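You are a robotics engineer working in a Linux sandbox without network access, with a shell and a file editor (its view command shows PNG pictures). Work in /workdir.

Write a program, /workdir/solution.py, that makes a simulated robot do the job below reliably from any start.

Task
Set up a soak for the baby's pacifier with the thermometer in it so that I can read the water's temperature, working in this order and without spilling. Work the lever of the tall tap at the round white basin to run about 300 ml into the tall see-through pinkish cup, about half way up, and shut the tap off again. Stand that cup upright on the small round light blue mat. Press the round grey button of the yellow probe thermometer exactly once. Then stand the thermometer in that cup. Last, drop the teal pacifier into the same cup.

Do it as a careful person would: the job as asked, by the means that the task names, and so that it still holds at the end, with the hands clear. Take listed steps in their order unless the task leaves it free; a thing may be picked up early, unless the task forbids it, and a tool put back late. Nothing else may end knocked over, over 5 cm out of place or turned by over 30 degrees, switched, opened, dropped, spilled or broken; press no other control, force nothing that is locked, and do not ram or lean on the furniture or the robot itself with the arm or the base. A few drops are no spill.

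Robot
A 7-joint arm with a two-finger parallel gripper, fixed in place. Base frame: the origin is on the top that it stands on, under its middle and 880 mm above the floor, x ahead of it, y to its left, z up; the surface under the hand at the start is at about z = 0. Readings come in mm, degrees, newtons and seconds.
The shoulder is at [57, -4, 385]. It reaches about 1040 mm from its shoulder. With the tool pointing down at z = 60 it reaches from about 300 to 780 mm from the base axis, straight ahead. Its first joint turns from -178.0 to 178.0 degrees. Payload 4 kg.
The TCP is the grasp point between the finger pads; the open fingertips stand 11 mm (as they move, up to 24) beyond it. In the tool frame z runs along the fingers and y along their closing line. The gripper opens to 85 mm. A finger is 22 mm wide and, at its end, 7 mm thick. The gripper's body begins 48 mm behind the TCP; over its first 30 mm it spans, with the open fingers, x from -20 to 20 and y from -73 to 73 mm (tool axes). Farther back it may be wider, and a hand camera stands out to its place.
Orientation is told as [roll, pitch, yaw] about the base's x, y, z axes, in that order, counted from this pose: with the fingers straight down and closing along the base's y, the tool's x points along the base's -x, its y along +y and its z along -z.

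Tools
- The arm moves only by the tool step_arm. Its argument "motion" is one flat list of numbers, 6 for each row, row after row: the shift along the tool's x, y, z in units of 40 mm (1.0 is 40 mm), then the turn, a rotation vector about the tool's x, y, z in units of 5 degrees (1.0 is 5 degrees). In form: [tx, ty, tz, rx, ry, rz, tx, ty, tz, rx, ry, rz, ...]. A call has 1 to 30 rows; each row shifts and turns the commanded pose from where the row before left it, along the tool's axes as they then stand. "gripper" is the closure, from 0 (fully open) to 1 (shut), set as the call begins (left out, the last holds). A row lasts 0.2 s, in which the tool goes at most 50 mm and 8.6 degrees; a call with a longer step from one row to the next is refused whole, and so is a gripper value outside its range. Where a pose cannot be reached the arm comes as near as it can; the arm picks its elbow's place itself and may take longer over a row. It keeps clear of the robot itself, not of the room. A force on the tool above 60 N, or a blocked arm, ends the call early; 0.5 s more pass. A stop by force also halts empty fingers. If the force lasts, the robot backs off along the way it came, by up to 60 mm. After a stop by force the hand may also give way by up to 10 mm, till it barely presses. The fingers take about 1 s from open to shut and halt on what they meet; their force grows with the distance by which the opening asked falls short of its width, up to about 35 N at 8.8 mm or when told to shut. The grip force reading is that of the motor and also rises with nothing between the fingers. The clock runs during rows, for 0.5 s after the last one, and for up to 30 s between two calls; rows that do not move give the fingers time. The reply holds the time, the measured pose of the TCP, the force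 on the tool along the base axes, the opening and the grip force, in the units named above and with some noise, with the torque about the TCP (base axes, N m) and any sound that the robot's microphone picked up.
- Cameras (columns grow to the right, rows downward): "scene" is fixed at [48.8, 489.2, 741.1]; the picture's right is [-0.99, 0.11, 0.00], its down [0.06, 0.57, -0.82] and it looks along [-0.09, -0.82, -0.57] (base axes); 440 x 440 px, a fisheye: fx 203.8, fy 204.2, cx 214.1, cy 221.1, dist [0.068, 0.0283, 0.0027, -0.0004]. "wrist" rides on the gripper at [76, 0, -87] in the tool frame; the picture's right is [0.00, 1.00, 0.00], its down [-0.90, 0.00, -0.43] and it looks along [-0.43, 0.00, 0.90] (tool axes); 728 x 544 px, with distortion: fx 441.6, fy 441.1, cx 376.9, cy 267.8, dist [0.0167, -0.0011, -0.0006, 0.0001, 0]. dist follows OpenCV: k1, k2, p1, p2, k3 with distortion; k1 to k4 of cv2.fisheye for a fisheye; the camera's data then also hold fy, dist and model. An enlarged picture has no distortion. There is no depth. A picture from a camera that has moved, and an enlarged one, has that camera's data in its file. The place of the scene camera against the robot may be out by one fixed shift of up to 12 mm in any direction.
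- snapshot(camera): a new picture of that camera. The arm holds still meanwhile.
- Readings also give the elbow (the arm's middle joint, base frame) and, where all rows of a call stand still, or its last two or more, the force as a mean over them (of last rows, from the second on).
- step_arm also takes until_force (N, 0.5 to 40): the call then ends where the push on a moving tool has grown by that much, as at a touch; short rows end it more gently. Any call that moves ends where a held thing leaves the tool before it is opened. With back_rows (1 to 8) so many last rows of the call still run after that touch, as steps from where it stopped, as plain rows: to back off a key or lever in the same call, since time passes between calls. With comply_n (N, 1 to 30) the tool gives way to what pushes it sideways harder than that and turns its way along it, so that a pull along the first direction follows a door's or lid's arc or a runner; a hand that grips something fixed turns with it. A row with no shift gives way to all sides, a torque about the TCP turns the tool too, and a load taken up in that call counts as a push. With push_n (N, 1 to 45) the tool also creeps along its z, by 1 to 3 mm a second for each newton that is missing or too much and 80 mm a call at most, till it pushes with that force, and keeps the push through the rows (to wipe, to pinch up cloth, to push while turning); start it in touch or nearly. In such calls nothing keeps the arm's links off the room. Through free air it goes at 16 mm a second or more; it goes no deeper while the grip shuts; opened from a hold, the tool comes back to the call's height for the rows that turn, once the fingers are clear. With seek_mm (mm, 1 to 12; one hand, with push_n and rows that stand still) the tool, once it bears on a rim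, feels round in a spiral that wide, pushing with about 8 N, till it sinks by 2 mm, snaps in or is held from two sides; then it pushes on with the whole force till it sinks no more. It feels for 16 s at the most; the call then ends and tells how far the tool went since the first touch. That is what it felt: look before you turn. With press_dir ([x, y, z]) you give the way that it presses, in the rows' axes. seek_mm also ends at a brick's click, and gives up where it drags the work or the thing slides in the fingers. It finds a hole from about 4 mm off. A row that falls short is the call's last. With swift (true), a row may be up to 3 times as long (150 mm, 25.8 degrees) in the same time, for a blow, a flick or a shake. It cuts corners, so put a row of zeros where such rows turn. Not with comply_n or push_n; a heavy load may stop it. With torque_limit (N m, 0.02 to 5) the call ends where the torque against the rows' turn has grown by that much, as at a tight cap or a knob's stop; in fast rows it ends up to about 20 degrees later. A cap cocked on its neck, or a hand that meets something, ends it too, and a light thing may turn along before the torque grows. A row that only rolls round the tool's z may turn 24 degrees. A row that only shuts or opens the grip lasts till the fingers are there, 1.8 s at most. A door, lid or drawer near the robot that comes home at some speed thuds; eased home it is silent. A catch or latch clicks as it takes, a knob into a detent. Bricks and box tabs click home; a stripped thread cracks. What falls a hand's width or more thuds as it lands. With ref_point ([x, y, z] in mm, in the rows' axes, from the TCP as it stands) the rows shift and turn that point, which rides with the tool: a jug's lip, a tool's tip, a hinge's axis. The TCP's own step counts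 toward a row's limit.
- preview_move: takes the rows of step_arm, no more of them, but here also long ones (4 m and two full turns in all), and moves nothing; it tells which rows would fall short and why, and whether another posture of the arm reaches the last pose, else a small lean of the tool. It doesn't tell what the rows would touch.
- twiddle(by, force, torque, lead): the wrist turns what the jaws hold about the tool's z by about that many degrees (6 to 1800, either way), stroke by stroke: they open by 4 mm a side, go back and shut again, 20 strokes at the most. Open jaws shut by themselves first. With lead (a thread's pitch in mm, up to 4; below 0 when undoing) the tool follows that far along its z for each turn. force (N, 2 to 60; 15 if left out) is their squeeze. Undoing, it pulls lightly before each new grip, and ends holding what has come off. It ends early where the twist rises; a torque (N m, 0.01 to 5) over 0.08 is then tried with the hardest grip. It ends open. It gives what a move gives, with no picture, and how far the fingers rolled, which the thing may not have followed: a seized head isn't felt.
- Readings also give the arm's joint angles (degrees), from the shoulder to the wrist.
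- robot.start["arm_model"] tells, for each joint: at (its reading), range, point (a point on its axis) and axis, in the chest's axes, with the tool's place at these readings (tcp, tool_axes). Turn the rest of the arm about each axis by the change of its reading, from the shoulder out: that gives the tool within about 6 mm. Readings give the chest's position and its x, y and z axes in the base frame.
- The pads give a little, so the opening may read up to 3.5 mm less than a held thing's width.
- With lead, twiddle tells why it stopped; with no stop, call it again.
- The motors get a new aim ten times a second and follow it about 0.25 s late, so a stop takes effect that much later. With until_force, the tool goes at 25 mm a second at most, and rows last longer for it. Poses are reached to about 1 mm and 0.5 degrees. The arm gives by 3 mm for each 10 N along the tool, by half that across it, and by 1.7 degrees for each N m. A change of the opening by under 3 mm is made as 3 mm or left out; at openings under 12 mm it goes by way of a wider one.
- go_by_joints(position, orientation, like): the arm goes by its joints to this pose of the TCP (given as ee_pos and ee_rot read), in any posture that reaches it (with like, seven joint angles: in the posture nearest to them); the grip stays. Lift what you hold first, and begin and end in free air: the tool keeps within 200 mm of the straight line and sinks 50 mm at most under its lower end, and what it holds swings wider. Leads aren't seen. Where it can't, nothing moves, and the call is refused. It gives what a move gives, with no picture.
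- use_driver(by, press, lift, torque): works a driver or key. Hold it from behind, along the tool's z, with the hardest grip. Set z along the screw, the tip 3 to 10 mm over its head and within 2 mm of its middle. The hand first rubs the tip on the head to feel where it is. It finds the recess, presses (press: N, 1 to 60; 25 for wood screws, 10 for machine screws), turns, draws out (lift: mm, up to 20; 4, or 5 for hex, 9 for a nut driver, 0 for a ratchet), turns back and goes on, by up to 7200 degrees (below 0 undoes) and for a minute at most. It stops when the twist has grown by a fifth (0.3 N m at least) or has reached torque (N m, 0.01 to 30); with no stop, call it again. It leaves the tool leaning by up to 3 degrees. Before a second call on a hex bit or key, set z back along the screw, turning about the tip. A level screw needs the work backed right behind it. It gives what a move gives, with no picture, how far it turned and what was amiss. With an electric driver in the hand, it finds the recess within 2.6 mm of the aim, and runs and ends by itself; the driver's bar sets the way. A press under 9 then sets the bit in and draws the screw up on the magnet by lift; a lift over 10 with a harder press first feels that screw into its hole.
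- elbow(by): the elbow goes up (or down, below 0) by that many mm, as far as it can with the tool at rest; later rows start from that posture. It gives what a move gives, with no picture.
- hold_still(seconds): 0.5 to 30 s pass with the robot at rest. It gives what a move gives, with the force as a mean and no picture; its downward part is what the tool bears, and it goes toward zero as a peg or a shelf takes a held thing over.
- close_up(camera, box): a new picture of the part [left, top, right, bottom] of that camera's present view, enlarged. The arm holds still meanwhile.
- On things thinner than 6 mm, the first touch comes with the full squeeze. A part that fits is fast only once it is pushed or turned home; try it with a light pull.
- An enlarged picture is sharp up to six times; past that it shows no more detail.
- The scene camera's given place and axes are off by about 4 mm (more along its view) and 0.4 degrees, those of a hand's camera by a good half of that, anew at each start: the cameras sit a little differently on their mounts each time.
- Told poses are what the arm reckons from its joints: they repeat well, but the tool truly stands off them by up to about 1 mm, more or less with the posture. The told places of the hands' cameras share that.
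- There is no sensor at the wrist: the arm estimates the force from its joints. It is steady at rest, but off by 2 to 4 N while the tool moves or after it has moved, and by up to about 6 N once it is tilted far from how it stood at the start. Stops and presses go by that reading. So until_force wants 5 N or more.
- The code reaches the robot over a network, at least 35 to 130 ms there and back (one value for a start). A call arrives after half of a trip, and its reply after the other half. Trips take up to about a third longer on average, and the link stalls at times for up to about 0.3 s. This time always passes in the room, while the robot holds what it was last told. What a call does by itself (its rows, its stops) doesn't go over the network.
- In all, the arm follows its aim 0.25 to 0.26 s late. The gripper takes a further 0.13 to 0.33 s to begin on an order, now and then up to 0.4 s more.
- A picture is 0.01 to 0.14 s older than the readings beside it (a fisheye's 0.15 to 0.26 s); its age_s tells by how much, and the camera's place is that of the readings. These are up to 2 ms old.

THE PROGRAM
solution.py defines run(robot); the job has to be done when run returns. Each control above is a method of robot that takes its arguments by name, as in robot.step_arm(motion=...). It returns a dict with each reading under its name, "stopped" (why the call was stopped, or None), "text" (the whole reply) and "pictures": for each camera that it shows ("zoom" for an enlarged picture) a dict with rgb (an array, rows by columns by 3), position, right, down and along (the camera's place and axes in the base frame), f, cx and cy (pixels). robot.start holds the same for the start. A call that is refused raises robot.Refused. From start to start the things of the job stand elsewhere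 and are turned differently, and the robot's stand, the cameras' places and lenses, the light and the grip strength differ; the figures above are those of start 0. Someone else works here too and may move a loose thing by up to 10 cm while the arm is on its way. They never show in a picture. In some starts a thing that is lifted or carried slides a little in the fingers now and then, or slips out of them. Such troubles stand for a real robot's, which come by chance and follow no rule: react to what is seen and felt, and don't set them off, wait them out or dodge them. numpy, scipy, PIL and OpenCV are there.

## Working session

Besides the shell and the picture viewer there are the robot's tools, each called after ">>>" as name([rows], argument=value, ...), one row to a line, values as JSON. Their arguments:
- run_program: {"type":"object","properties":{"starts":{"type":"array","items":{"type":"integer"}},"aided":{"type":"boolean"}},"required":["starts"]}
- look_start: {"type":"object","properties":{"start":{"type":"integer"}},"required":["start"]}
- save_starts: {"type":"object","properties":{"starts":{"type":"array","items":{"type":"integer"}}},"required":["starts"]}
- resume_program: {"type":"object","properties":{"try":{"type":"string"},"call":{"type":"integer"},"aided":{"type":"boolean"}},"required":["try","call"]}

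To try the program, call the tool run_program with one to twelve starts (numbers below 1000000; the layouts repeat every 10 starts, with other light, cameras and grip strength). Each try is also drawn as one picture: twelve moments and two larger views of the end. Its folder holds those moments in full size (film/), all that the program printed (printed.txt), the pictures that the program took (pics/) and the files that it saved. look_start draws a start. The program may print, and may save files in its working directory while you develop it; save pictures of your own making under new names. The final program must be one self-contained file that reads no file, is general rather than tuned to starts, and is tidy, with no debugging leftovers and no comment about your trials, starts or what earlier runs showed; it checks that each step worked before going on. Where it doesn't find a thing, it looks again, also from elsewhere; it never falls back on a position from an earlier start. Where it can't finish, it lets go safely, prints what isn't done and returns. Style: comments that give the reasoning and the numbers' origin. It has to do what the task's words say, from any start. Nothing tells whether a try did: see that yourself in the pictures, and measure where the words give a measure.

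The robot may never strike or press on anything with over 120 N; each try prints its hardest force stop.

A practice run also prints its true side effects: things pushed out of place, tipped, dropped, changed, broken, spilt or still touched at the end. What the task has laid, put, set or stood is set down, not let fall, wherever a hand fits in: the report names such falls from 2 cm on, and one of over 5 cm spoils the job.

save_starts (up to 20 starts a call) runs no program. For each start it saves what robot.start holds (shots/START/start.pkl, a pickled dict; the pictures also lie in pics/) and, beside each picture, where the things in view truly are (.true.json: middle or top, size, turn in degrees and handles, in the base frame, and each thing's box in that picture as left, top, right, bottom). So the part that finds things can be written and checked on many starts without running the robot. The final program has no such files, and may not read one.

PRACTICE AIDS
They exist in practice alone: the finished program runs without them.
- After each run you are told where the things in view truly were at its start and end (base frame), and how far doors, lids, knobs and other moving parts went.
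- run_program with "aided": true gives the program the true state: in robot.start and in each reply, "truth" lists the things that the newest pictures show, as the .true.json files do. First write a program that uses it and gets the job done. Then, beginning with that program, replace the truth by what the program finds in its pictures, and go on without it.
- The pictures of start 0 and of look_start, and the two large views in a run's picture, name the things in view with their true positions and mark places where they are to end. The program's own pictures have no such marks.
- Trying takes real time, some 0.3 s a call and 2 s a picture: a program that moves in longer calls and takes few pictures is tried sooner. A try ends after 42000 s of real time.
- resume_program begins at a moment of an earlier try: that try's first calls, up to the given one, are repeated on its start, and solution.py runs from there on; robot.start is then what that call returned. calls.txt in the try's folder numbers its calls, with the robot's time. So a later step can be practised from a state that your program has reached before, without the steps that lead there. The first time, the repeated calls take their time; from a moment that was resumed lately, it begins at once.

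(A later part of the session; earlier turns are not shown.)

```bash
cd /workdir; cat src/f_job.py
```

```text
# ---------------------------------------------------------------- the job

# For each loose thing: its finder, the score that counts as found (other things in this room score
# less), its shape, the distance and slant of a close look, and the openings that show it is held.
Thing = namedtuple("Thing", "find enough points distance slant widths")
THINGS = {
    "cup": Thing(find_cup, 0.52, CUP_POINTS, 360, 25, (3, 18)),
    "mat": Thing(find_mat, 0.42, lathe([(0, 0), (MAT_R, 0)]), 330, 15, None),
    "thermometer": Thing(find_thermometer, 0.53, THERMOMETER_POINTS, 280, 5, (23, 33)),
    "pacifier": Thing(find_pacifier, 0.5, PACIFIER_POINTS, 300, 10, (5, 22)),
}
# Middles of pictures (basin's frame) that together cover the counter between the basin and the robot.
COUNTER_PARTS = [(-270, -120, 0), (-200, 200, 0), (-500, 110, 0)]
MORE_PARTS = [(-170, -220, 0), (-600, 220, 0), (-380, -200, 0), (-60, 120, 0), (-620, -20, 0), (-330, 60, 0)]

WANTED_ML, CLOSE_ENOUGH_ML = 300.0, 22.0
TAP_ANGLE, USUAL_FLOW = 12.0, 18.0  # a gentle stream, and about how many ml a second that gives
TAP_RAMP = 1.3                      # seconds' worth of water that runs while opening and shutting
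ON_MAT, STILL_ON_MAT = 8.0, 14.0    # the mat is 10 wider than the cup's foot; a look may be 5 off
ATTEMPTS = 6                        # at each step of the job


class Job:
    def __init__(self, robot):
        self.robot, self.room = robot, Room()
        self.arm = Arm(robot, self.room)
        self.seen = {}         # name: the newest Sighting
        self.view = None       # the picture of the newest Sighting
        self.holding = None    # the name of what is in the hand, and the way by which it was taken
        self.way_out = []      # poses that lead back into free air
        self.lever = None      # the shut lever, as last seen
        self.tap_open = False  # until a picture has shown the lever shut again
        self.expected_ml = 0   # the water last seen in the cup, and what should have run since
        self.pressed = False

    # ------------------------------------------------------------ looking

    def survey(self):
        """Find the basin from high up, then learn what stands on the counter."""
        arm, room = self.arm, self.room
        views = [View(self.robot.start["pictures"]["wrist"], arm)]
        ahead = azimuth_of(arm.position - arm.model.points[1])
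        for side in (0, -50, 50, -100, 100):
            try:  # upper arm upright and hand straight down: the highest view there is
                arm.swing(np.array([ahead + side, -3, 0, 85, 0, 83, np.copysign(160, arm.joints[6])]))
            except self.robot.Refused:
                continue
            views.append(arm.look())
            drain = find_drain(views[-1])
            if drain.score < 0.65:
                continue
            views.append(arm.look_at(drain.place + 200 * UP, 560, 38))
            arm.camera_shift = camera_shift(views, arm)[0]
            view = arm.look()
            drain = find_drain(view)
            basin, score = find_basin(view, drain.place)
            if drain.score > 0.65 and score > 0.5:
                break
        else:
            raise Failed("the basin and its tap were not found")
        room.set_basin(basin)
        beside = arm.look_at(basin.to_base([0, -160, 240]), 450, 50, basin.azimuth - 50)
        room.set_basin(fit_basin([view, beside], [*basin.origin[:2], basin.azimuth], [5, 5, 1.5])[0])
        for part in COUNTER_PARTS:
            self.scan(room.basin.to_base(part), 540, THINGS)
        room.floor = 0.0

    def scan(self, target, distance, wanted=()):
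        """Learn from five pictures what stands round a target, and keep the best sight of each wanted thing."""
        views = self.arm.look_from_above(target, distance, (None, 0, 90, 180, 270), 45)
        self.room.add_edges(edge_points([views[i] for i in (0, 1, 3, 2, 4)]))
        for name, view in itertools.product(wanted, views[:3]):
            sighting = THINGS[name].find(view)
            if sighting.score > (self.seen[name].score if name in self.seen else THINGS[name].enough):
                self.seen[name] = sighting
        for name, sighting in self.seen.items():
            self.note(name, sighting)

    def note(self, name, sighting):
        if name == "cup":
            on_mat = "mat" in self.seen and level_distance(sighting.place, self.seen["mat"].place) < 30
            ground = BASIN_FLOOR if self.room.basin.holds(sighting.place) else MAT_HEIGHT * on_mat
            sighting = sighting._replace(place=at_height(sighting.place, ground))
        self.seen[name] = sighting
        self.room.set_thing(name, sighting.place + THINGS[name].points @ turn(UP, sighting.angle).T)
        return sighting

    def spot(self, name, view, near=None):
        """The thing as this picture shows it, or None."""
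        sighting = THINGS[name].find(view, near)
        expected = near is not None and level_distance(sighting.place, near) < 20  # then less proof will do
        if sighting.score < THINGS[name].enough * (0.8 if expected else 1.0):
            return None
        self.view = view
        return self.note(name, sighting)

    def look_closely(self, name):
        """Look where the thing last was; if it does not show, from either side and farther off."""
        thing, last = THINGS[name], self.seen[name].place
        middle = last + thing.points[:, 2].mean() * UP
        # In the basin the tap is in the way from above, and the water's level shows best aslant.
        slant = 45 if self.room.basin.holds(last) else thing.slant
        for side, farther in ((0, 0), (50, 90), (-50, 90)):
            try:
                view = self.arm.look_at(middle, thing.distance + farther, slant, azimuth_of(last) + side)
            except NoWay:
                continue
            if self.spot(name, view, last):
                return self.seen[name]
        return None

    def locate(self, name):
        """Where the thing is now. Someone may have moved it, so the whole counter is searched if need be."""
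        if name in self.seen and self.look_closely(name):
            return self.seen[name]
        for side, part in itertools.product((0, -40), COUNTER_PARTS + MORE_PARTS):
            middle = self.room.basin.to_base(part)
            try:
                view = self.arm.look_at(middle, 480, 5, azimuth_of(middle) + side)
            except NoWay:
                continue
            if self.spot(name, view) and self.look_closely(name):
                return self.seen[name]
        raise Failed(f"the {name} was not found")

    def coloured_in_cup(self, colours, heights):
        """Points of the largest thing in the cup with one of the colours, by two pictures; or None."""
        foot = self.seen["cup"].place
        views = self.arm.look_from_above(foot + 100 * UP, 300, azimuth_of(foot) + np.array([90, -90]), 60)
        lumps = [lump for colour in colours for lump in coloured_lumps(views, colour, foot, heights)]
        for lump in sorted(lumps, key=len, reverse=True):
            middle = np.median(lump, axis=0) - foot
            # The smallest thing, the teat, fills about 100 points.
            if len(lump) >= 50 and np.hypot(*middle[:2]) < cup_radius(middle[2]) - 5:
                return lump
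        return None

    def thermometer_in_cup(self):
        """Points of the yellow body where it stands in the cup, or None if it does not."""
        body = self.coloured_in_cup([body_yellow], (80, 185))
        if body is not None:
            self.seen.pop("thermometer", None)
            self.room.set("thermometer", body)
        return body

    def pacifier_in_cup(self):
        return self.coloured_in_cup([shield_teal, teat_cream], (0, CUP_HEIGHT)) is not None

    # ------------------------------------------------------------ taking and letting go

    def come_over(self, name, ways_to, opening):
        """Bring the open hand to the start of a way to a thing. Returns the way, refitted by a look from there."""
        arm, room, before = self.arm, self.room, None
        check = dict(opening=opening, ignore=(name, "counter"))
        for _ in range(4):
            first = self.locate(name)
            if room.crowded(first.place):  # from farther off, tall things hide their own far sides
                self.scan(first.place, 380)
            ways, costs = ways_to(first)
            eyes = np.array([p + axes @ CAMERA_AT for (p, axes), *_ in ways])
            costs = costs + 10 * room.hides(first.place, eyes, check["ignore"])
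            try:
                chosen = arm.reach(ways, costs, f"the {name}", **check)
            except NoWay:  # low edges may be false and the hand's spheres are 5 too wide, so feel the way
                room.forget_low_edges(first.place)
                chosen = arm.reach(ways, costs, f"the {name}", gap=-5, **check)
            self.way_out = [arm.entry]
            # A thing that does not show from here, but twice from farther off in one place, is just hidden.
            stayed = before is not None and level_distance(first.place, before.place) < 4
            second = self.spot(name, arm.look(), first.place) or (first if stayed else None)
            if second:
                way = ways_to(second)[0][chosen]
                if np.linalg.norm(way[0][0] - ways[chosen][0][0]) < 8:  # else its clearance is in doubt
                    arm.move(*way[0])
                    self.way_out = [way[0], arm.entry]
                    return way
            self.back_out()
            before = first
        raise Failed(f"the {name} was never where it had just been seen")

    def back_out(self, speed=150.0):
        while self.way_out:
            pose = self.way_out.pop(0)
            if np.linalg.norm(pose[0] - self.arm.position) > 5:
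                self.arm.move(*pose, speed=speed)

    def has_hold(self, name):
        low, high = THINGS[name].widths
        return low < self.arm.opening < high

    def take(self, name, ways_to, opening):
        """Close the hand on a thing. Returns the thing's place and axes in the tool frame."""
        arm = self.arm
        way = self.come_over(name, ways_to, opening)
        if arm.feel(*way[-1], force=8) and np.linalg.norm(arm.position - way[-1][0]) > 4:
            raise Failed(f"the fingers met something on their way to the {name}")
        arm.grip(0)
        if not self.has_hold(name):
            width = arm.opening
            arm.grip(opening)
            raise Failed(f"the fingers closed to {width:.0f} mm, so not on the {name}")
        self.holding = name, way, opening
        thing = self.seen[name]
        held = arm.axes.T @ (thing.place - arm.position), arm.axes.T @ turn(UP, thing.angle)
        points = held[0] + THINGS[name].points @ held[1].T
        points = points[np.unique(np.round(points / 16), axis=0, return_index=True)[1]]
        arm.load = np.c_[points, np.full(len(points), 5.0)]
        self.room.forget(name)
        return held

    def check_hold(self):
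        if not self.has_hold(self.holding[0]):
            raise Failed(f"the {self.holding[0]} has slipped out of the fingers")

    def release(self, way_out):
        self.arm.grip(self.holding[2])
        self.holding, self.arm.load, self.way_out = None, NO_LOAD, way_out
        self.back_out()

    def set_down(self, pose):
        """Lower what is held till it bears. If that is early, a second touch has to confirm it."""
        arm = self.arm
        for _ in range(4):
            height = arm.position[2]
            touched = arm.feel(*lifted(pose, -10), speed=15, force=6)
            self.check_hold()
            if touched and (arm.position[2] < pose[0][2] + 3 or height - arm.position[2] < 2):
                return
            if not touched:
                break
        raise Failed(f"the {self.holding[0]} did not come to stand where it should")

    def put_back(self):
        """Lay what is held where it was taken from."""
        arm, (name, way, _) = self.arm, self.holding
        self.back_out()
        if name == "cup":
            return self.carry_cup(self.seen["cup"].place)
        arm.reach([way], [0], f"put the {name} back", gap=-20, load=NO_LOAD)
        arm.feel(*way[-1])
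        self.release([way[0], arm.entry])

    def recover(self):
        """After a failure: put back what is still held, get into free air, and see that the tap is shut."""
        arm = self.arm
        arm.failed_goals += [arm.goal] if arm.goal else []
        if self.holding:
            name = self.holding[0]
            try:
                arm.grip(0)
                self.check_hold()
                self.put_back()
            except Failed:
                under = self.held_cup()[0] if name == "cup" else arm.position
                self.seen[name] = self.seen[name]._replace(place=at_height(under, self.seen[name].place[2]))
                if self.holding and self.has_hold(name):  # no way back, so straight down till it bears
                    self.way_out = [(arm.position, arm.axes)]
                    arm.feel(at_height(arm.position, 20))
                    arm.grip(self.holding[2])
                if name == "cup":  # straight up, till the fingers are well above its rim
                    self.way_out = [(at_height(arm.position, max(arm.position[2], 210)), arm.axes)]
            self.holding, arm.load = None, NO_LOAD
            self.note(name, self.seen[name])
        self.back_out()
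        self.make_sure_tap_is_shut()

    # ------------------------------------------------------------ the cup

    def held_cup(self):
        """The held cup's foot if it hangs as it was meant to, and the azimuth of the grip."""
        grip, axes = cup_grip(np.zeros(3), 0)
        turned = self.arm.axes @ axes.T
        return self.arm.position - turned @ grip, azimuth_of(turned[:, 0])

    def carry_cup(self, goal):
        """Carry the held cup, upright, to stand at `goal`; or as near to that as the basin's rim allows."""
        arm, basin = self.arm, self.room.basin
        stand, near = basin.beside(goal, 2), basin.beside(goal, 16)
        ways, costs = ways_to_carry(*self.held_cup(), near, self.room)
        *way, (low, axes) = arm.choose(ways, costs, "carry the cup")
        if way:
            arm.glide(way, speed=150)
            self.check_hold()
        self.way_out = way[-1:]
        # The pinch may turn the cup toward the fingers' line, and they then close further. For each mm that
        # they are under 10.8 apart, its foot has swung about 7 mm ahead. It also hangs 3 mm to the left.
        facing = self.held_cup()[1]
        low = low - 7 * np.clip(10.8 - arm.opening, 0, 3.5) * heading(facing) - 3 * heading(facing + 90)
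        if arm.feel(low, axes, force=8):
            raise Failed("the cup met something on its way down")
        inward = stand - near
        if inward.any() and arm.feel(low + inward, speed=10):  # the rim is nearer than it looked
            inward = at_height(arm.position - low, 0) - 4 * heading(azimuth_of(inward))
            arm.move(low + inward)
        self.set_down((low + inward - 25 * UP, axes))
        self.note("cup", Sighting(near + inward, 1.0))
        self.release([lifted((arm.position, axes), 75)])

    def move_cup(self, goal):
        arm = self.arm
        self.take("cup", ways_to_cup, 38)
        if "thermometer" not in self.seen:  # it stands in the cup and goes along
            self.room.forget("thermometer")
        foot, up = self.seen["cup"].place, lifted((arm.position, arm.axes), 25)
        self.way_out = [up, (up[0] + self.room.basin.beside(foot, 16) - foot, up[1])]
        self.back_out(speed=60)
        self.check_hold()
        self.carry_cup(goal)

    def cup_under_spout(self):
        """See that the cup stands where the stream falls, well clear of its wall."""
        goal = self.room.basin.to_base(FILLING_PLACE)
        for _ in range(4):
            if "cup" in self.seen and not self.room.basin.holds(self.seen["cup"].place):
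                self.move_cup(goal)
            elif level_distance(self.locate("cup").place, goal) < 15:
                return self.seen["cup"].place
            else:
                self.move_cup(goal)
        raise Failed("the cup does not stay under the spout")

    def mat_under_cup(self):
        """The mat if it shows under or beside the cup, else None. From above the cup hides it."""
        foot = self.locate("cup").place
        mat = find_mat_under(self.view, foot)
        for side in (30, -30):
            if mat.score < 0.55:
                mat = find_mat_under(self.arm.look_at(foot + 40 * UP, 380, 45, azimuth_of(foot) + side), foot)
        return self.note("mat", mat) if mat.score >= 0.55 else None

    def off_mat(self):
        """How far the cup is from its best place on the mat."""
        cup, mat = self.seen["cup"].place, self.seen["mat"].place
        return min(level_distance(cup, mat), 2 + level_distance(cup, self.room.basin.beside(mat, 0)))

    def cup_on_mat(self, within):
        """See that the cup stands `within` so much of the mat's middle."""
        for _ in range(4):
            mat = None if self.room.basin.holds(self.seen["cup"].place) else self.mat_under_cup()
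            if mat and self.off_mat() < within:
                return
            self.move_cup((mat or self.locate("mat")).place)
        raise Failed("the cup does not stay on the mat")

    def cup_still_on_mat(self):
        """The cup's foot, by a fresh look."""
        foot = self.locate("cup").place
        if self.off_mat() > STILL_ON_MAT:
            raise Failed("the cup has left the mat")
        return foot

    # ------------------------------------------------------------ the tap

    def see_lever(self, widest):
        """The lever as a picture from here shows it, or None if that is more open than `widest`."""
        lever = find_lever(self.arm.look(), self.room.basin)
        return lever if lever.score > 0.5 and lever.angle < widest else None

    def work_lever(self, seconds):
        """Take the lever, hold it open for some seconds (if any), and press it shut."""
        arm, basin = self.arm, self.room.basin
        ways, costs = ways_to_lever(self.lever or Sighting(basin.to_base(LEVER_PIVOT), 0.0), basin)
        chosen = arm.reach(ways, costs, "the lever", opening=42, ignore=("lever",))
        self.way_out = [arm.entry]
        if self.tap_open:
            arm.grip(70)  # wide enough to catch a lever that was left open
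        else:  # its angle reads up to 3 degrees off, but by the same from the same pose
            self.lever = self.see_lever(4.5)
            if self.lever is None:
                raise Failed("the lever was not seen shut")
        before, grip = ways_to_lever(self.lever, basin)[0][chosen]
        arm.move(*before)
        self.way_out = [before, arm.entry]
        if arm.feel(*grip, force=10):
            raise Failed("the fingers met something on their way to the lever")
        self.tap_open, angle = True, TAP_ANGLE if seconds else 0.0
        arm.grip(6)

        def poses(first, last, rows):
            return [swung(grip, self.lever.place, -basin.axes[:, 0], a) for a in np.linspace(first, last, rows + 1)]

        try:
            if not 8 < arm.opening < 16:
                raise Failed(f"the fingers closed to {arm.opening:.0f} mm, so not on the lever")
            self.expected_ml += seconds * USUAL_FLOW
            if seconds and not arm.follow(poses(0, angle, 3)[1:], start=grip):
                arm.take(self.robot.hold_still(seconds=max(seconds - TAP_RAMP, 0.5)))
        finally:
            # Aiming 2.5 degrees past upright takes up the give of the arm and the pads.
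            shutting = poses(angle, -2.5, 4)
            arm.follow(shutting[1:], start=shutting[0])
            arm.grip(42)
        arm.move(*self.way_out.pop(0))
        # A lever that has been pressed home a second time need only look shut within that error.
        self.tap_open = self.see_lever(self.lever.angle + 1.5 if seconds else 4.5) is None
        self.back_out()

    def make_sure_tap_is_shut(self):
        for _ in range(2):
            if self.tap_open:
                self.work_lever(0)
        if self.tap_open:
            raise Failed("the tap may not be shut")

    def water_in_cup(self):
        level, score = water_level(self.view, self.seen["cup"].place)
        if score < 0.45:  # an empty cup scores about 0.2, water about 0.8
            return 0.0
        self.expected_ml = water_volume(level)
        return self.expected_ml

    def fill_cup(self):
        """The hand cannot watch the cup from the lever, so the water is run in timed parts and measured."""
        self.cup_under_spout()
        volume, flow = self.water_in_cup(), None
        if not volume and self.expected_ml > 0.6 * WANTED_ML:
            raise Failed("no water shows in the cup, and more might make it run over")
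        for _ in range(6):
            missing = WANTED_ML - volume
            if missing < CLOSE_ENOUGH_ML:
                print(f"The cup holds about {volume:.0f} ml.")
                return
            # Till the flow has been measured, go for half, so that twice the usual flow does no harm.
            seconds = np.clip(missing / flow if flow else missing / 2 / USUAL_FLOW, TAP_RAMP + 0.5, 25)
            self.work_lever(float(seconds))
            self.make_sure_tap_is_shut()
            self.cup_under_spout()
            before, volume = volume, self.water_in_cup()
            if volume < before + 10:
                raise Failed("no water was seen to have run into the cup")
            flow = (volume - before) / seconds
        raise Failed(f"the cup holds only about {volume:.0f} ml")

    def stand_cup(self, again):
        # A cup that has slipped in the basin may have lost water.
        if again and self.room.basin.holds(self.locate("cup").place):
            if self.water_in_cup() < WANTED_ML - 2 * CLOSE_ENOUGH_ML:
                self.fill_cup()
        self.cup_on_mat(ON_MAT)

    # ------------------------------------------------------------ thermometer and pacifier

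    def press_button(self):
        """Press till it clicks or lights up, harder each time it does neither, and never again after that."""
        arm = self.arm
        for force in (10, 20, 35):
            if self.pressed:
                break
            above, touch = self.come_over("thermometer", ways_to_button, 52)
            was_lit = display_is_lit(self.view, self.seen["thermometer"])
            arm.grip(0)
            arm.move(*lifted(touch, 8), speed=80)
            # Rows of 1 mm through the button's 2 mm of travel and the arm's give, then up in the same call.
            depth = int(4 + 0.3 * force)
            heights = list(range(7, -depth - 1, -1)) + [-depth + 6 * k for k in (1, 2, 3, 4)]
            arm.follow([lifted(touch, height) for height in heights], until_force=force, back_rows=4)
            self.pressed = any(line.startswith("heard") and "click" in line
                               for line in arm.reply["text"].splitlines())
            arm.move(*above)
            arm.grip(52)
            view = arm.look()
            thermometer = self.spot("thermometer", view) or self.seen["thermometer"]
            self.pressed |= bool(display_is_lit(view, thermometer) != was_lit)
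            self.back_out()
        if not self.pressed:
            raise Failed("the button neither clicked nor lit the display")

    def lay_thermometer_flat(self):
        """If it has fallen on its side, a grip near its end would press the button a second time."""
        arm = self.arm
        for _ in range(3):
            if not self.locate("thermometer").roll:
                return
            _, grip, tipped, away = self.come_over("thermometer", ways_to_lay_flat, 36)
            if not arm.feel(*grip, force=8):
                arm.grip(0)
                arm.move(*tipped, speed=120)
                arm.grip(24)
                arm.move(*away, speed=60)
            self.back_out()
        raise Failed("the thermometer stays on its side")

    def lower_thermometer(self):
        """Take the thermometer, lower it into the cup tip first, and let it lean on the rim."""
        arm = self.arm
        held = self.take("thermometer", ways_to_thermometer, 52)
        first, first_pose = arm.look(), (arm.position + arm.axes @ held[0], arm.axes @ held[1])
        self.back_out()
        self.check_hold()
        foot = self.cup_still_on_mat()

        def as_held_now(held):  # it may have slid in the fingers since
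            self.check_hold()
            (middle, axes), score = fit_held_thermometer(
                first, first_pose, arm.look(), (arm.position + arm.axes @ held[0], arm.axes @ held[1]))
            if score < 0.5:
                raise Failed("the thermometer sits askew in the fingers")
            return arm.axes.T @ (middle - arm.position), arm.axes.T @ axes

        held = as_held_now(held)
        chosen = arm.reach(*ways_into_cup(foot, held), "the cup", opening=52, load=NO_LOAD)
        for leg in range(3):
            held = as_held_now(held)
            way = ways_into_cup(foot, held)[0][chosen]
            self.way_out = way[:leg][::-1] + [arm.entry]
            # On the last leg a touch is the cup's floor or its far rim, and either will bear it.
            if arm.feel(*way[leg], force=7) and arm.position[2] > way[1][0][2] + 5:
                raise Failed("the thermometer met something on its way into the cup")
        self.check_hold()
        self.room.set("thermometer", arm.position + (held[0] + THERMOMETER_POINTS @ held[1].T) @ arm.axes.T)
        self.release([way[3], lifted(way[3], 40)])

    def stand_thermometer(self, again):
        if again:
            self.cup_on_mat(STILL_ON_MAT)
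            if self.thermometer_in_cup() is not None:
                return
            self.lay_thermometer_flat()
        self.lower_thermometer()
        if self.thermometer_in_cup() is None:
            raise Failed("the thermometer is not seen standing in the cup")

    def lower_pacifier(self):
        """Take the pacifier by its teat and let it go just inside the rim, beside the thermometer."""
        arm, body = self.arm, self.thermometer_in_cup()
        if body is None:
            raise Failed("the thermometer is no longer seen in the cup")
        away = azimuth_of(self.seen["cup"].place - body.mean(axis=0))
        held = self.take("pacifier", ways_to_pacifier, 32)
        self.way_out.insert(0, lifted((arm.position, arm.axes), 8))
        self.back_out()
        self.check_hold()
        ways, costs = ways_to_drop(self.cup_still_on_mat(), away, held)
        above, drop = ways[arm.reach(ways, costs, "the cup", opening=32, load=NO_LOAD)]
        self.way_out = [above, arm.entry]
        arm.feel(*drop, force=7)
        self.check_hold()
        self.release(self.way_out)

    def drop_pacifier(self, again):
        if again:
            self.cup_on_mat(STILL_ON_MAT)
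            if self.pacifier_in_cup():
                return
        self.lower_pacifier()
        if not self.pacifier_in_cup():
            raise Failed("the pacifier is not seen in the cup")


def run(robot):
    job = Job(robot)
    steps = [("look over the counter", lambda again: job.survey()),
             ("run 300 ml into the cup", lambda again: job.fill_cup()),
             ("stand the cup on the mat", job.stand_cup),
             ("press the thermometer's button", lambda again: job.press_button()),
             ("stand the thermometer in the cup", job.stand_thermometer),
             ("drop the pacifier into the cup", job.drop_pacifier)]
    troubles = 0
    while steps and troubles <= ATTEMPTS:
        try:
            if troubles:
                job.recover()
            if troubles == ATTEMPTS:
                break
            steps[0][1](troubles > 0)
            steps, troubles = steps[1:], 0
        except Exception as trouble:  # whatever it is, the hand has to be freed and the tap shut
            print(f"Trying to {steps[0][0]}: {trouble}.")
            troubles += 1
    print("Not done: " + "; ".join(what for what, _ in steps) + "." if steps else "All done.")
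```

```bash
cd /workdir; cat dev/n12.py; python3 dev/n12.py 2>&1 | tail -60; sed -n 120,177p src/a_base.py
```

```text
exec(open('/workdir/dev/off.py').read())
rows=[]
for d in sorted(glob.glob('/workdir/runs/02[3489]_start1*')+glob.glob('/workdir/runs/03?_start1*')):
    L=open(d+'/log.txt').read().splitlines(); run=d.split('/')[-1]; P=pics(run)
    for k,l in enumerate(L):
        if '> carry_cup' in l:
            goal=np.array(re.search(r'\[(.*)\]',l[12:]).group(1).split(),float)
            rel=next((j for j in range(k,min(k+14,len(L))) if '> release' in L[j]),None)
            if rel is None or goal[2]>8: continue
            m=re.search(r'p \[(.*?)\] w ([\d.]+)',L[rel-1]); p=np.array(m.group(1).split(),float); w=float(m.group(2))
            f=next(x for x in L[rel:] if '< find_cup' in x); c=np.array(re.search(r'S\(\[(.*?)\]',f).group(1).split(),float)
            # azimuth of the grip from the commanded offset
            best=min((np.linalg.norm((cup_grip(goal,a)[0]-4*np.clip(12-w,0,5)*heading(a)-p)[:2]),a) for a,_ in about_radial(goal)) 
            a=best[1]; nom=p-cup_grip(np.zeros(3),a)[0]; e=(c-nom)@turn(UP,a)
            print(run,'w',w,'side %.0f fit %.1f'%(a-azimuth_of(goal),best[0]),'z %.1f'%(p[2]-127),'ahead %.1f left %.1f'%(e[0],e[1]),'off %.1f'%level_distance(c,goal))
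023_start122 w 8.8 side -12 fit 1.9 z 7.4 ahead 20.3 left 6.0 off 8.1
023_start124 w 10.5 side -25 fit 3.6 z 6.1 ahead 1.2 left 8.7 off 10.8
023_start124 w 11.7 side -25 fit 4.9 z 2.6 ahead -2.2 left 5.9 off 4.7
023_start126 w 8.3 side -45 fit 6.7 z 8.5 ahead 16.3 left 5.8 off 12.0
023_start126 w 13.1 side 70 fit 1.4 z 1.5 ahead 1.4 left 4.7 off 4.9
023_start128 w 11.5 side 0 fit 2.3 z 2.1 ahead 1.0 left 1.5 off 3.4
024_start130 w 11.5 side 0 fit 1.3 z 3.0 ahead -2.9 left 1.4 off 4.6
024_start131 w 11.2 side -25 fit 0.9 z 2.6 ahead -1.3 left 1.6 off 4.8
024_start132 w 9.3 side 0 fit 0.7 z 7.9 ahead 8.8 left -0.8 off 1.5
024_start133 w 9.7 side -12 fit 0.2 z 5.9 ahead 4.8 left 4.5 off 6.5
024_start134 w 10.8 side -25 fit 1.1 z 2.9 ahead -4.2 left 0.1 off 9.8
024_start134 w 10.5 side -25 fit 1.1 z 3.2 ahead -1.4 left 3.8 off 7.7
024_start135 w 10.8 side 0 fit 1.1 z 3.2 ahead 1.5 left -0.9 off 2.3
024_start136 w 8.8 side -45 fit 1.6 z 8.4 ahead 16.2 left 3.2 off 6.0
024_start137 w 11.2 side 12 fit 4.9 z 3.5 ahead -6.2 left 2.4 off 6.7
024_start138 w 12.0 side 0 fit 1.4 z 2.5 ahead -0.4 left 0.8 off 2.3
024_start139 w 11.5 side 0 fit 2.6 z 3.3 ahead 0.4 left 0.5 off 4.2
028_start132 w 10.7 side 0 fit 0.6 z 6.4 ahead 5.3 left 6.2 off 6.7
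028_start136 w 10.0 side -45 fit 0.3 z 4.9 ahead 3.9 left 0.1 off 4.2
028_start137 w 11.2 side 0 fit 3.8 z 5.1 ahead -1.5 left 5.2 off 5.6
028_start143 w 8.4 side 0 fit 0.3 z 7.9 ahead 14.8 left 6.5 off 6.5
028_start148 w 7.7 side 0 fit 2.0 z 12.8 ahead 26.2 left 8.9 off 14.2
028_start148 w 5.3 side 0 fit 1.1 z 17.6 ahead 9.9 left 0.6 off 9.9
028_start148 w 11.7 side 0 fit 0.5 z 2.8 ahead 1.2 left 2.5 off 2.9
028_start149 w 10.9 side 25 fit 4.3 z 2.9 ahead -8.4 left 0.3 off 9.4
029_start130 w 9.2 side 0 fit 2.0 z 7.9 ahead 8.5 left 1.0 off 2.7
029_start131 w 11.5 side -25 fit 3.5 z 2.3 ahead -1.9 left 1.1 off 3.3
029_start134 w 8.4 side -25 fit 3.4 z 8.6 ahead 5.7 left 1.9 off 10.8
029_start134 w 9.1 side 70 fit 9.4 z 8.6 ahead 9.3 left 1.9 off 6.4
029_start135 w 10.5 side 0 fit 5.0 z 3.6 ahead 1.0 left -0.3 off 2.6
037_start150 w 9.9 side -12 fit 5.5 z 4.1 ahead 10.9 left 5.6 off 1.0
037_start151 w 11.2 side -25 fit 4.7 z 3.3 ahead 2.1 left 5.6 off 4.6
037_start152 w 9.2 side 0 fit 3.2 z 6.2 ahead 11.6 left 0.5 off 2.8
037_start153 w 10.4 side -25 fit 5.1 z 5.3 ahead 11.0 left 8.1 off 4.2
037_start154 w 8.4 side -25 fit 2.5 z 8.7 ahead 2.3 left -0.6 off 14.0
037_start154 w 12.0 side 70 fit 3.5 z 2.1 ahead 4.1 left 1.2 off 3.7
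037_start155 w 9.2 side 0 fit 3.1 z 6.5 ahead 15.4 left -0.2 off 4.5
037_start156 w 9.2 side -45 fit 2.7 z 7.7 ahead 14.0 left 5.6 off 4.0
037_start157 w 10.5 side 12 fit 4.6 z 3.8 ahead -3.8 left 3.7 off 6.2
037_start158 w 12.0 side 12 fit 2.6 z 2.6 ahead 9.8 left 8.3 off 10.6
037_start158 w 11.7 side 0 fit 2.4 z 3.2 ahead 2.6 left 1.7 off 2.5
037_start159 w 12.2 side 0 fit 3.4 z 2.6 ahead 2.8 left 2.9 off 1.1
Traceback (most recent call last):
  File "/workdir/dev/n12.py", line 4, in <module>
    L=open(d+'/log.txt').read().splitlines(); run=d.split('/')[-1]; P=pics(run)
      ~~~~^^^^^^^^^^^^^^
FileNotFoundError: [Errno 2] No such file or directory: '/workdir/runs/038_start156/log.txt'

def lathe(profile, step=7.0):
    """Points on the surface that a (radius, height) profile sweeps about the z axis."""
    return np.vstack([r * heading(np.linspace(0, 360, int(2 * np.pi * r / step) + 1,
                                              endpoint=False)) + z * UP
                      for r, z in polyline(profile, step)])


def cup_radius(height):
    return CUP_FOOT_R + (CUP_RIM_R - CUP_FOOT_R) * height / CUP_HEIGHT


def water_volume(level):
    """Millilitres in the cup when the water stands `level` above its foot (a cone's frustum)."""
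    r0, r1 = cup_radius(CUP_FLOOR) - CUP_WALL, cup_radius(level) - CUP_WALL
    return np.pi * (level - CUP_FLOOR) * (r0 * r0 + r0 * r1 + r1 * r1) / 3000.0


class Basin:
    """The basin's frame: where its drain is and which way the counter runs."""

    def __init__(self, x, y, azimuth):
        self.origin, self.azimuth = np.array([x, y, 0.0]), float(azimuth)
        self.axes = turn(UP, azimuth)

    def to_base(self, p):
        return np.asarray(p, float) @ self.axes.T + self.origin

    def from_base(self, p):
        return (np.asarray(p, float) - self.origin) @ self.axes

    def holds(self, place):
        return level_distance(place, self.origin) < BASIN_R - CUP_RIM_R

    def beside(self, foot, gap):
        """`foot`; or, where a cup there would be within `gap` of the rim, the nearest place farther out."""
        least = 0.0 if self.holds(foot) else BASIN_R + cup_radius(BASIN_HEIGHT) + gap
        return foot + heading(azimuth_of(foot - self.origin)) * max(least - level_distance(foot, self.origin), 0)


def finger_reach(opening):
    """How far the fingertips stand beyond the TCP: 11 mm open and 24 mm shut, along an arc."""
    return 24.0 - 13.0 * (opening / FULL_OPENING) ** 2.5


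def hand_spheres(opening):
    """Spheres (x, y, z, radius; tool frame) that cover fingers, knuckles, body and cameras."""
    tip, half = finger_reach(opening), opening / 2
    knuckle = 42.0 + 10.0 * opening / FULL_OPENING  # the hand is 127 wide shut and 146 open
    one_side = [(x, half + 5, tip - back, 7) for x in (-5, 5) for back in (6, 18, 31)]
    one_side += [(0, half + 12, tip - 46, 15), (0, (half + 12 + knuckle) / 2, tip - 58, 19),
                 (0, knuckle, -66, 22), (0, 22, -68, 22), (55, 28, -160, 25)]
    one_side += [(-44, 11, z, 14) for z in (-93, -112)]  # the box on the hand's back
    middle = [(0, 0, -105, 40), (0, 0, -140, 44), (78, 0, -98, 25), (50, 0, -115, 15),
              (60, 0, -160, 25)]
    one_side = np.array(one_side, float)
    return np.vstack([one_side, one_side * [1, -1, 1, 1], middle])
```

```bash
cd /workdir; cat src/e_grips.py; cat mk.sh
```

```text
# ---------------------------------------------------------------- how things are held
# A way is a list of tool poses joined by straight moves. Each planner offers many ways, and a cost
# for each; the arm picks the cheapest that is in reach and clear.

CUP_POINTS = lathe([(0, 0), (CUP_FOOT_R, 0), (CUP_RIM_R, CUP_HEIGHT)])
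THERMOMETER_POINTS = np.vstack([polyline([(BODY_ENDS[0], y, 9), (BODY_ENDS[1], y, 9)], 7) for y in (-14, 0, 14)]
                               + [polyline([np.zeros(3), TIP], 7)])
PACIFIER_POINTS = lathe([(32, -20), (20, -12), (BULB_R, BULB_R)])  # from the bulb; the ring is at any side
CUP_TILT = 48.0        # the spout is up to 950 away: pointing outward keeps the elbow bent by 45
THERMOMETER_TILTS = (15, 22, 8, 0, 30, -8, -15, -22)  # of the hand, toward the tip
CARRY_GAP = 40.0       # under the cup's foot; the cup can slide down by 25 and still be held
BASIN_DOOR = np.array([-55.0, -15.0, 0.0])  # from here the cup goes in under the spout


def lifted(pose, height):
    return pose[0] + height * UP, pose[1]


def backed(pose, distance):
    return pose[0] - distance * pose[1][:, 2], pose[1]


def swung(pose, pivot, axis, angle):
    return pivot + turn(axis, angle) @ (pose[0] - pivot), turn(axis, angle) @ pose[1]


def fingertips_at(point, axes, opening):
    return point - finger_reach(opening) * axes[:, 2], axes


def pinch(point, axes, width, lowest):
    """Pose with the pads on either side of a point and their lowest corner at the height `lowest`."""
    tips_z = lowest + 11 * abs(axes[2, 0]) + (width / 2 + 7) * abs(axes[2, 1])  # a fingertip is 22 by 7
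    return fingertips_at(point + axes[:, 2] * (tips_z - point[2]) / axes[2, 2], axes, width)


def cup_grip(foot, azimuth):
    """The cup is wider than the hand opens, so its left wall is pinched at the rim, along its slope.

    The inner pad spans a chord 6 mm inside the rim, and its middle is 2 mm ahead of the TCP.
    """
    slope = np.degrees(np.arctan((CUP_RIM_R - CUP_FOOT_R) / CUP_HEIGHT))
    return (foot + (CUP_RIM_R - 6) * heading(azimuth + 90) - 2 * heading(azimuth) + (CUP_HEIGHT - 12) * UP,
            tool_axes(azimuth, CUP_TILT, -slope))


def about_radial(place, sides=(0, 12, -12, 25, -25, 45, -45, 70, -70, 100, -100)):
    """Azimuths round the one from the robot to a place, each with its cost."""
    return [(azimuth_of(place) + side, abs(side) / 8) for side in sides]


def ways_to_cup(cup):
    grips = [(cup_grip(cup.place, azimuth), cost) for azimuth, cost in about_radial(cup.place)]
    return [[lifted(grip, 75), grip] for grip, _ in grips], [cost for _, cost in grips]


def ways_to_carry(start, facing, goal, room):
    """The cup goes just over whatever stands on its way, so that it has not far to fall if it slips.

    The hand turns evenly from the azimuth it is `facing`. The last pose is 25 mm above the goal.
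    """
    basin, feet = room.basin, np.zeros((0, 3))
    if level_distance(start, goal) > 60:
        door = [basin.to_base(BASIN_DOOR)] if basin.holds(start) != basin.holds(goal) else []
        feet = polyline([start, *door, goal], 30)
        feet[:, 2] = room.highest_near(feet, CUP_RIM_R + 30) + CARRY_GAP
    ways, costs = [], []
    for (azimuth, cost), extra in itertools.product(about_radial(goal), (0, 40, 80)):
        azimuths = np.linspace(facing, facing + (azimuth - facing + 180) % 360 - 180, len(feet))
        way = [cup_grip(foot + (0 if basin.holds(foot) else extra) * UP, a) for foot, a in zip(feet, azimuths)]
        ways.append(way + [cup_grip(goal + 25 * UP, azimuth)])
        costs.append(cost + extra / 8)
    return ways, costs


def ways_to_button(thermometer):
    """Shut fingertips on the button; where the hand has to tilt, their lower edge."""
    button = thermometer.place + turn(UP, thermometer.angle) @ BUTTON
    options = list(itertools.product((0, 45, -45, 90, -90, 180), (0, 10, -10, 20, -20, 30)))
    ways = []
    for side, tilt in options:
        axes = tool_axes(thermometer.angle + 180 + side, tilt)
        touch = fingertips_at(button + 9 * np.sign(tilt) * axes[:, 0], axes, 0)
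        ways.append([lifted(touch, 45), touch])
    return ways, [abs(side) / 15 + abs(tilt) for side, tilt in options]


def ways_to_thermometer(thermometer):
    """Fingers across the body near its end, and the camera beyond that end, where it will be on top.

    The more the hand points toward the tip now, the more it can point down at the cup later.
    """
    grip = thermometer.place + GRIP_AT * heading(thermometer.angle)
    grips = [pinch(grip, tool_axes(thermometer.angle + 180, -tilt), 2 * BODY_HALF_WIDTH, 3)
             for tilt in THERMOMETER_TILTS]
    return [[lifted(g, 50), g] for g in grips], [(tilt - 15) ** 2 / 20 for tilt in THERMOMETER_TILTS]


def ways_to_lay_flat(thermometer):
    """A thermometer on its side is pinched between button and display, and tipped onto its back if that can be.

    It would balance at 27 degrees, so from 40 it falls flat when the fingers leave it.
    """
    along = heading(thermometer.angle)
    middle = thermometer.place + (np.mean(BODY_ENDS) - 2) * along
    ways, costs = [], []
    for tilt, (tipping, cost) in itertools.product(THERMOMETER_TILTS, ((-40, 0), (40, 30))):
        grip = pinch(middle, tool_axes(thermometer.angle + 180, -tilt), 2 * BODY_HALF_THICKNESS, BODY_HALF_WIDTH)
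        tipped = lifted(swung(grip, at_height(middle, 0), along, tipping * np.sign(thermometer.roll)), 6)
        ways.append([lifted(grip, 45), grip, tipped, backed(tipped, 30)])
        costs.append(cost + abs(tilt) / 4)
    return ways, costs


def ways_into_cup(foot, held):
    """The tip goes down the cup's middle; then the body leans on the far rim, display upward.

    `held` is the thermometer's (middle, axes) in the tool frame. It meets the rim at a lean of 14.
    A hand that ends up level would touch the near rim, unless it stays 15 mm back and 10 higher.
    """
    endings = ((13, 0, 0, 0), (6, 0, 0, 14), (13, 15, 10, 20))  # lean, back, higher, cost
    ways, costs = [], []
    for (azimuth, cost), (lean, back, higher, extra) in itertools.product(about_radial(foot), endings):
        hanging = np.column_stack([-UP, heading(azimuth - 90), -heading(azimuth)])
        tips = [(CUP_HEIGHT + 35) * UP, 30 * UP, (CUP_FLOOR + 5 + higher) * UP - back * heading(azimuth)]
        way = []
        for tip, angle in zip(tips, (6, 6, lean)):
            axes = turn(heading(azimuth + 90), angle) @ hanging @ held[1].T
            way.append((foot + tip - axes @ (held[0] + held[1] @ TIP), axes))
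        ways.append(way + [backed(lifted(way[-1], 45), 55)])
        costs.append(cost + extra)
    return ways, costs


def ways_to_pacifier(pacifier):
    """The teat can be taken from any side, and aslant. Between basin and bottles few of these fit.

    The fingertips stay above the shield. If that stands on edge, they close along it and do not lean over it;
    the flatter they point at it, the nearer they have to go, for only their lower corners reach the bulb.
    """
    outward = azimuth_of(pacifier.place)
    to_shield, lowest = (heading(pacifier.angle + 90), 3) if pacifier.roll else (np.zeros(3), SHIELD_HEIGHT + 6)
    ways, costs = [], []
    leans = (0, 5, -5, 10, -10, 20, -20)
    for side, tilt, lean in itertools.product(range(-180, 180, 10), range(-20, 46, 5), leans):
        axes = tool_axes(outward + side, tilt, lean)
        _, across, along = to_shield @ axes
        grip = pinch(pacifier.place + (12 * along - 3) * to_shield, axes, 12, lowest)
        ways.append([backed(grip, 42), grip])
        costs.append(abs(side) / 24 + abs(tilt) / 4 + lean ** 2 / 50
                     + 200 * across ** 2 + 60 * along ** 2 + 150 * max(-along, 0))
    return ways, costs


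def ways_to_drop(foot, away, held):
    """The pacifier goes just inside the rim, 10 mm off the middle and `away` from the thermometer.

    `held` is its (bulb, axes) in the tool frame, x along the shield. The thermometer leaves a gap of
    44 mm: the shield's length passes that, but shield and ring together would jam in it.
    """
    bulb = foot + 10 * heading(away) + (CUP_HEIGHT + 12) * UP
    ways, costs = [], []
    for side, tilt in itertools.product(range(0, 360, 20), (0, 15, -15, 30, -30)):
        axes = turn(UP, away + side) @ held[1].T @ turn([0, 1, 0], tilt)
        drop = (bulb - axes @ held[0], axes)
        ways.append([lifted(drop, 100), drop])
        costs.append(60 * heading(side)[1] ** 2 + abs(tilt) / 3)
    return ways, costs


def ways_to_lever(lever, basin):
    """The pin is taken from the side, 68 mm up and in the middle of the pads, which close along its path.

    From 25 degrees to the front, the camera sees the pin clear of the riser.
    """
    pin = lever.place + basin.axes @ turn([1, 0, 0], -lever.angle) @ LEVER_PIN * 68 / LEVER_PIN[2]
    options = list(itertools.product((-25, -15, -35, -5), (62, 54, 70)))
    grips = [backed((pin, tool_axes(basin.azimuth + side, tilt)), 12) for side, tilt in options]
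    return ([[backed(g, 90), g] for g in grips],
            [1.5 * abs(side + 25) + abs(tilt - 62) / 2 for side, tilt in options])
#!/bin/bash
cd /workdir
cat src/[a-x]_*.py > solution.py
if [ "$1" != "final" ]; then cat dev/dbg.py >> solution.py; fi
python -m py_compile solution.py && wc -l solution.py
```

```bash
cd /workdir; sed -n 1,120p src/a_base.py; cat src/c_view.py
```

```text
"""Fill the cup at the tap, stand it on the mat, and put the thermometer and the pacifier in.

Everything is found with the wrist camera, by laying the known outline of a thing over the
picture. Free moves are checked against a model of the arm and of what was seen on the counter.
Lengths are in mm and angles in degrees, in the robot's base frame unless said otherwise.
"""
import itertools
from collections import namedtuple

import cv2
import numpy as np
from scipy import ndimage
from scipy.interpolate import interp1d
from scipy.spatial import cKDTree
from scipy.spatial.transform import Rotation, Slerp

UP = np.array([0.0, 0.0, 1.0])
TOOL_DOWN = np.diag([-1.0, 1.0, -1.0])   # the pose from which roll, pitch and yaw are counted
CAMERA_AT = np.array([76.0, 0.0, -87.0])  # wrist camera in the tool frame, from the data sheet
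CAMERA_DIP = 25.5                         # it looks this far in toward the fingers
FULL_OPENING = 85.0

# Shapes of the things, as measured in wrist pictures.
CUP_HEIGHT, CUP_FOOT_R, CUP_RIM_R = 135.0, 36.0, 49.5
CUP_WALL, CUP_FLOOR = 1.5, 3.0
MAT_R, MAT_HEIGHT = 46.0, 4.0
BULB_R, BULB_HEIGHT = 8.5, 26.0  # the pacifier's teat, when it stands on its shield
SHIELD_RADII, SHIELD_HEIGHT = np.array([20.0, 14.5, 0.0]), 7.0  # the ring adds 19 across it
# The thermometer in its own frame: from its middle, x toward the tip and z out of the display.
BODY_ENDS, BODY_HALF_WIDTH, BODY_HALF_THICKNESS = (-85.0, -5.0), 14.0, 7.0
TIP = np.array([85.0, 0.0, 0.0])
BUTTON, BUTTON_R, DISPLAY = np.array([-73.0, 0.0, 11.0]), 6.0, np.array([-31.0, 0.0, 8.0])
GRIP_AT = -70.0  # held near its end, it reaches the cup's floor with the fingers above the rim
BASIN_R, BASIN_HEIGHT, BASIN_FLOOR = 195.0, 111.0, 12.0
DRAIN_R, DRAIN_HEIGHT = 20.0, 10.0
# Radius and height, up the basin's inside and down its outside.
BASIN_PROFILE = [(0, 8), (105, 8), (150, 40), (178, 85), (184, 111), (195, 111), (181, 55), (145, 15)]

# The tap in the basin's frame: origin under the drain, x along the wall (away from the lever's
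# side), y away from the wall. Each tube is a centre line and a radius.
TAP_TUBES = [
    ([(0, -250, 20), (0, -250, 158)], 20.0),
    ([(0, -250, 170), (0, -250, 345)], 10.5),
    ([(0, -228, 379), (0, -175, 401.5)], 10.5),
    ([(0, -145, 401.5), (0, -92, 379)], 10.5),
    ([(0, -70, 355), (0, -70, 332)], 10.5),
]
# The stream falls 70 from the drain, but a cup right there would have its foot on the basin's slope.
FILLING_PLACE = np.array([0.0, -59.0, BASIN_FLOOR])
# The lever is a pin that stands on its pivot when shut, and opens by tipping toward y.
LEVER_PIVOT, LEVER_PIN, LEVER_R = np.array([-35.0, -250.0, 135.0]), np.array([-4.5, 0.0, 89.0]), 5.5
WALL_Y = -385.0  # the front of the plugs in the wall
SHELVES = ((-np.inf, -np.inf, 455.0), (-335.0, -222.0, np.inf))  # opposite corners, basin's frame
ROBOT_FOOT = ((-np.inf, -130.0, -np.inf), (120.0, 215.0, 100.0))  # the same, in the base frame


class Failed(Exception):
    """A step of the job has gone wrong."""


class NoWay(Failed):
    """No move to where the arm should go is both in reach and clear."""


# ---------------------------------------------------------------- geometry

def heading(azimuth):
    """Level unit vector(s) at an azimuth."""
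    a = np.radians(azimuth)
    return np.stack([np.cos(a), np.sin(a), np.zeros_like(a)], axis=-1)


def azimuth_of(v):
    return float(np.degrees(np.arctan2(v[1], v[0])))


def turn(axis, angle):
    return Rotation.from_rotvec(np.asarray(axis, float) * angle, degrees=True).as_matrix()


def tool_axes(azimuth, tilt, lean=0.0):
    """Tool pointing `tilt` from straight down toward `azimuth`, the camera on that side.

    `lean` then rolls it about the level line toward the azimuth.
    """
    ahead, t = heading(azimuth), np.radians(tilt)
    z = np.sin(t) * ahead - np.cos(t) * UP
    x = np.cos(t) * ahead + np.sin(t) * UP
    return turn(ahead, lean) @ np.column_stack([x, np.cross(z, x), z])


def camera_pose(target, azimuth, slant, distance):
    """Tool pose whose camera looks at `target` toward `azimuth`, `slant` from straight down.

    The target shows 8 degrees above the picture's middle, as the fingers fill its lower part.
    """
    axes = tool_axes(azimuth, slant + CAMERA_DIP - 8)
    eye = target - distance * tool_axes(azimuth, slant)[:, 2]
    return eye - axes @ CAMERA_AT, axes


def at_height(p, z):
    return np.array([p[0], p[1], z], float)


def level_distance(a, b):
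    return np.linalg.norm((np.asarray(a) - np.asarray(b))[..., :2], axis=-1)


def box_distance(points, box):
    return np.linalg.norm(points - np.clip(points, *box), axis=-1)


def polyline(corners, step):
    """Points about `step` apart along straight pieces."""
    corners = np.asarray(corners, float)
    return np.vstack([np.linspace(a, b, int(np.linalg.norm(b - a) / step) + 2)
                      for a, b in zip(corners, corners[1:])])



# ---------------------------------------------------------------- pictures

class View:
    """A wrist picture without distortion, in colours that do not depend on the light.

    Its images are NaN where the fingers hide the view.
    """

    def __init__(self, picture, arm):
        self.eye = picture["position"] + arm.axes @ arm.camera_shift
        self.axes = np.column_stack([picture["right"], picture["down"], picture["along"]])
        self.lens = np.array([[picture["f"], 0, picture["cx"]],
                              [0, picture.get("fy", picture["f"]), picture["cy"]], [0, 0, 1]])
        self.size = picture["rgb"].shape[1::-1]
        maps = cv2.initUndistortRectifyMap(self.lens, np.array(picture.get("dist", np.zeros(5))),
                                           None, self.lens, self.size, cv2.CV_32FC1)
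        rgb = cv2.remap(cv2.GaussianBlur(np.float32(picture["rgb"]), (0, 0), 0.6), *maps,
                        cv2.INTER_LINEAR, borderValue=(np.nan,) * 3)
        self.unmasked = np.log(rgb.mean(axis=2) + 12)
        rgb[self.hand_mask(arm)] = np.nan
        # Logarithms turn shade into an offset. The brighter, colourless part of any picture here
        # is white tile or basin, which gives the colour of the light.
        log = np.log(rgb + 12)
        seen = log[::3, ::3].reshape(-1, 3)
        seen = seen[(seen.max(axis=1) < np.log(262)) & (np.ptp(seen, axis=1) < 0.3)]
        bright = seen[seen.mean(axis=1) >= np.median(seen.mean(axis=1))]
        red, green, blue = np.moveaxis(log - np.median(bright, axis=0), -1, 0)
        self.light = (red + green + blue) / 3
        self.red = red - green    # above 0 toward red, below 0 toward teal
        self.blue = blue - green  # above 0 toward blue, below 0 toward yellow
        self.metal = -self.light / 4 - 10 * blur(self.blue, 1.0)  # nickel is 0.04 yellower than tile
        self.yellow = -self.blue - np.maximum(self.red, 0)  # leaves out wood and the brown floor

    def hand_mask(self, arm):
        """Where the fingers are: their outline in the tool frame, 2 mm too wide for mounting play."""
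        mask = np.zeros(self.size[::-1], np.uint8)
        tip, half = finger_reach(arm.opening), arm.opening / 2
        for side in (-1, 1):
            pad = itertools.product((-12, 12), (half - 2, half + 9), (tip, tip - 42))
            link = [(x, half + y, tip - back) for x in (-12, 9)
                    for y, back in ((9, 14), (15, 32), (-2, 42), (18, 50))]
            knuckle = [(x, y, z) for x in (-20, 19) for y, z in
                       ((half - 1, tip - 44), (half + 16, tip - 46), (14, -58), (70, -62))]
            for part in (list(pad), link, knuckle):
                corners = arm.position + (np.array(part) * [1, side, 1]) @ arm.axes.T
                cv2.fillConvexPoly(mask, cv2.convexHull(np.int32(self.project(corners))), 1)
        return mask > 0

    def project(self, points):
        local = (points - self.eye) @ self.axes @ self.lens.T
        return np.clip(local[..., :2] / np.maximum(local[..., 2:], 1.0), -5000, 5000)

    def rays(self, pixels):
        """Directions through pixels, scaled to 1 along the view."""
        pixels = np.concatenate([pixels, np.ones_like(pixels)[..., :1]], axis=-1)
        return pixels @ (self.axes @ np.linalg.inv(self.lens)).T

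    def on_plane(self, pixels, z):
        rays = self.rays(pixels)
        return self.eye + rays * (z - self.eye[2]) / np.minimum(rays[..., 2:], -1e-3)

    def sample(self, image, points):
        """Values of one of this view's images where it shows these points; NaN where it does not."""
        pixels = self.project(points).reshape(-1, 2)
        padded = np.zeros((-(-len(pixels) // 1024) * 1024, 2), np.float32)  # remap wants short rows
        padded[:len(pixels)] = pixels
        values = cv2.remap(image, padded.reshape(-1, 1024, 2), None, cv2.INTER_LINEAR,
                           borderValue=np.nan)
        return values.ravel()[:len(pixels)].reshape(points.shape[:-1])


def blur(image, sigma):
    """A Gaussian mean that leaves NaNs out."""
    known = np.isfinite(image)
    weight = cv2.GaussianBlur(np.float32(known), (0, 0), sigma)
    return cv2.GaussianBlur(np.where(known, image, 0), (0, 0), sigma) / np.maximum(weight, 1e-3)


def edge_points(views):
    """Points in space on the edges that five pictures show: one, and two pairs on either side of it.

    Level planes are swept from the floor up; an edge lies on the plane on which the pictures agree.
    Of each pair the better match counts, as an edge may be hidden from one side.
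    """
    first = views[0]
    details = [np.float32(v.light - blur(v.light, 3)) for v in views]  # without the moving shadows
    detail = np.nan_to_num(details[0])
    slope = np.hypot(*np.gradient(cv2.GaussianBlur(first.light, (0, 0), 1.0)))
    rows, columns = np.nonzero(slope[::2, ::2] > 0.012)
    rows, columns = 2 * rows, 2 * columns
    # Even steps in 1/distance are even steps in the picture: about half a pixel each.
    heights = first.eye[2] - 1 / np.linspace(1 / 1500, 1 / max(first.eye[2] - 270, 170), 160)
    costs = np.empty((len(heights), len(rows)), np.float32)
    to_rays = first.axes @ np.linalg.inv(first.lens)
    for k, z in enumerate(heights):
        mismatch = []
        for view, other in zip(views[1:], details[1:]):
            plane = np.eye(3) + np.outer(first.eye - view.eye, UP) / (z - first.eye[2])
            warped = cv2.warpPerspective(other, view.lens @ view.axes.T @ plane @ to_rays, first.size,
                                         flags=cv2.INTER_LINEAR | cv2.WARP_INVERSE_MAP, borderValue=np.nan)
            hidden = np.isnan(warped)
            warped[hidden] = -detail[hidden]
            unlike = cv2.blur((warped - detail) ** 2, (7, 7))[rows, columns]
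            mismatch.append(unlike / (cv2.blur(warped ** 2 + detail ** 2, (7, 7))[rows, columns] + 1e-5))
        costs[k] = np.minimum(*mismatch[:2]) + np.minimum(*mismatch[2:])
    best, lowest = costs.argmin(axis=0), costs.min(axis=0)
    rival = np.where(np.abs(np.arange(len(heights))[:, None] - best) > 6, costs, 4).min(axis=0)
    sure = (lowest < 0.3) & (rival > 1.5 * lowest + 0.12)
    points = first.on_plane(np.c_[columns, rows][sure], heights[best[sure], None])
    # A false match stands alone, a true one among its neighbours along the edge.
    company = cKDTree(points).query_ball_point(points, 9.0, return_length=True)
    return points[(points[:, 2] > 12) & (company >= 8)]
```

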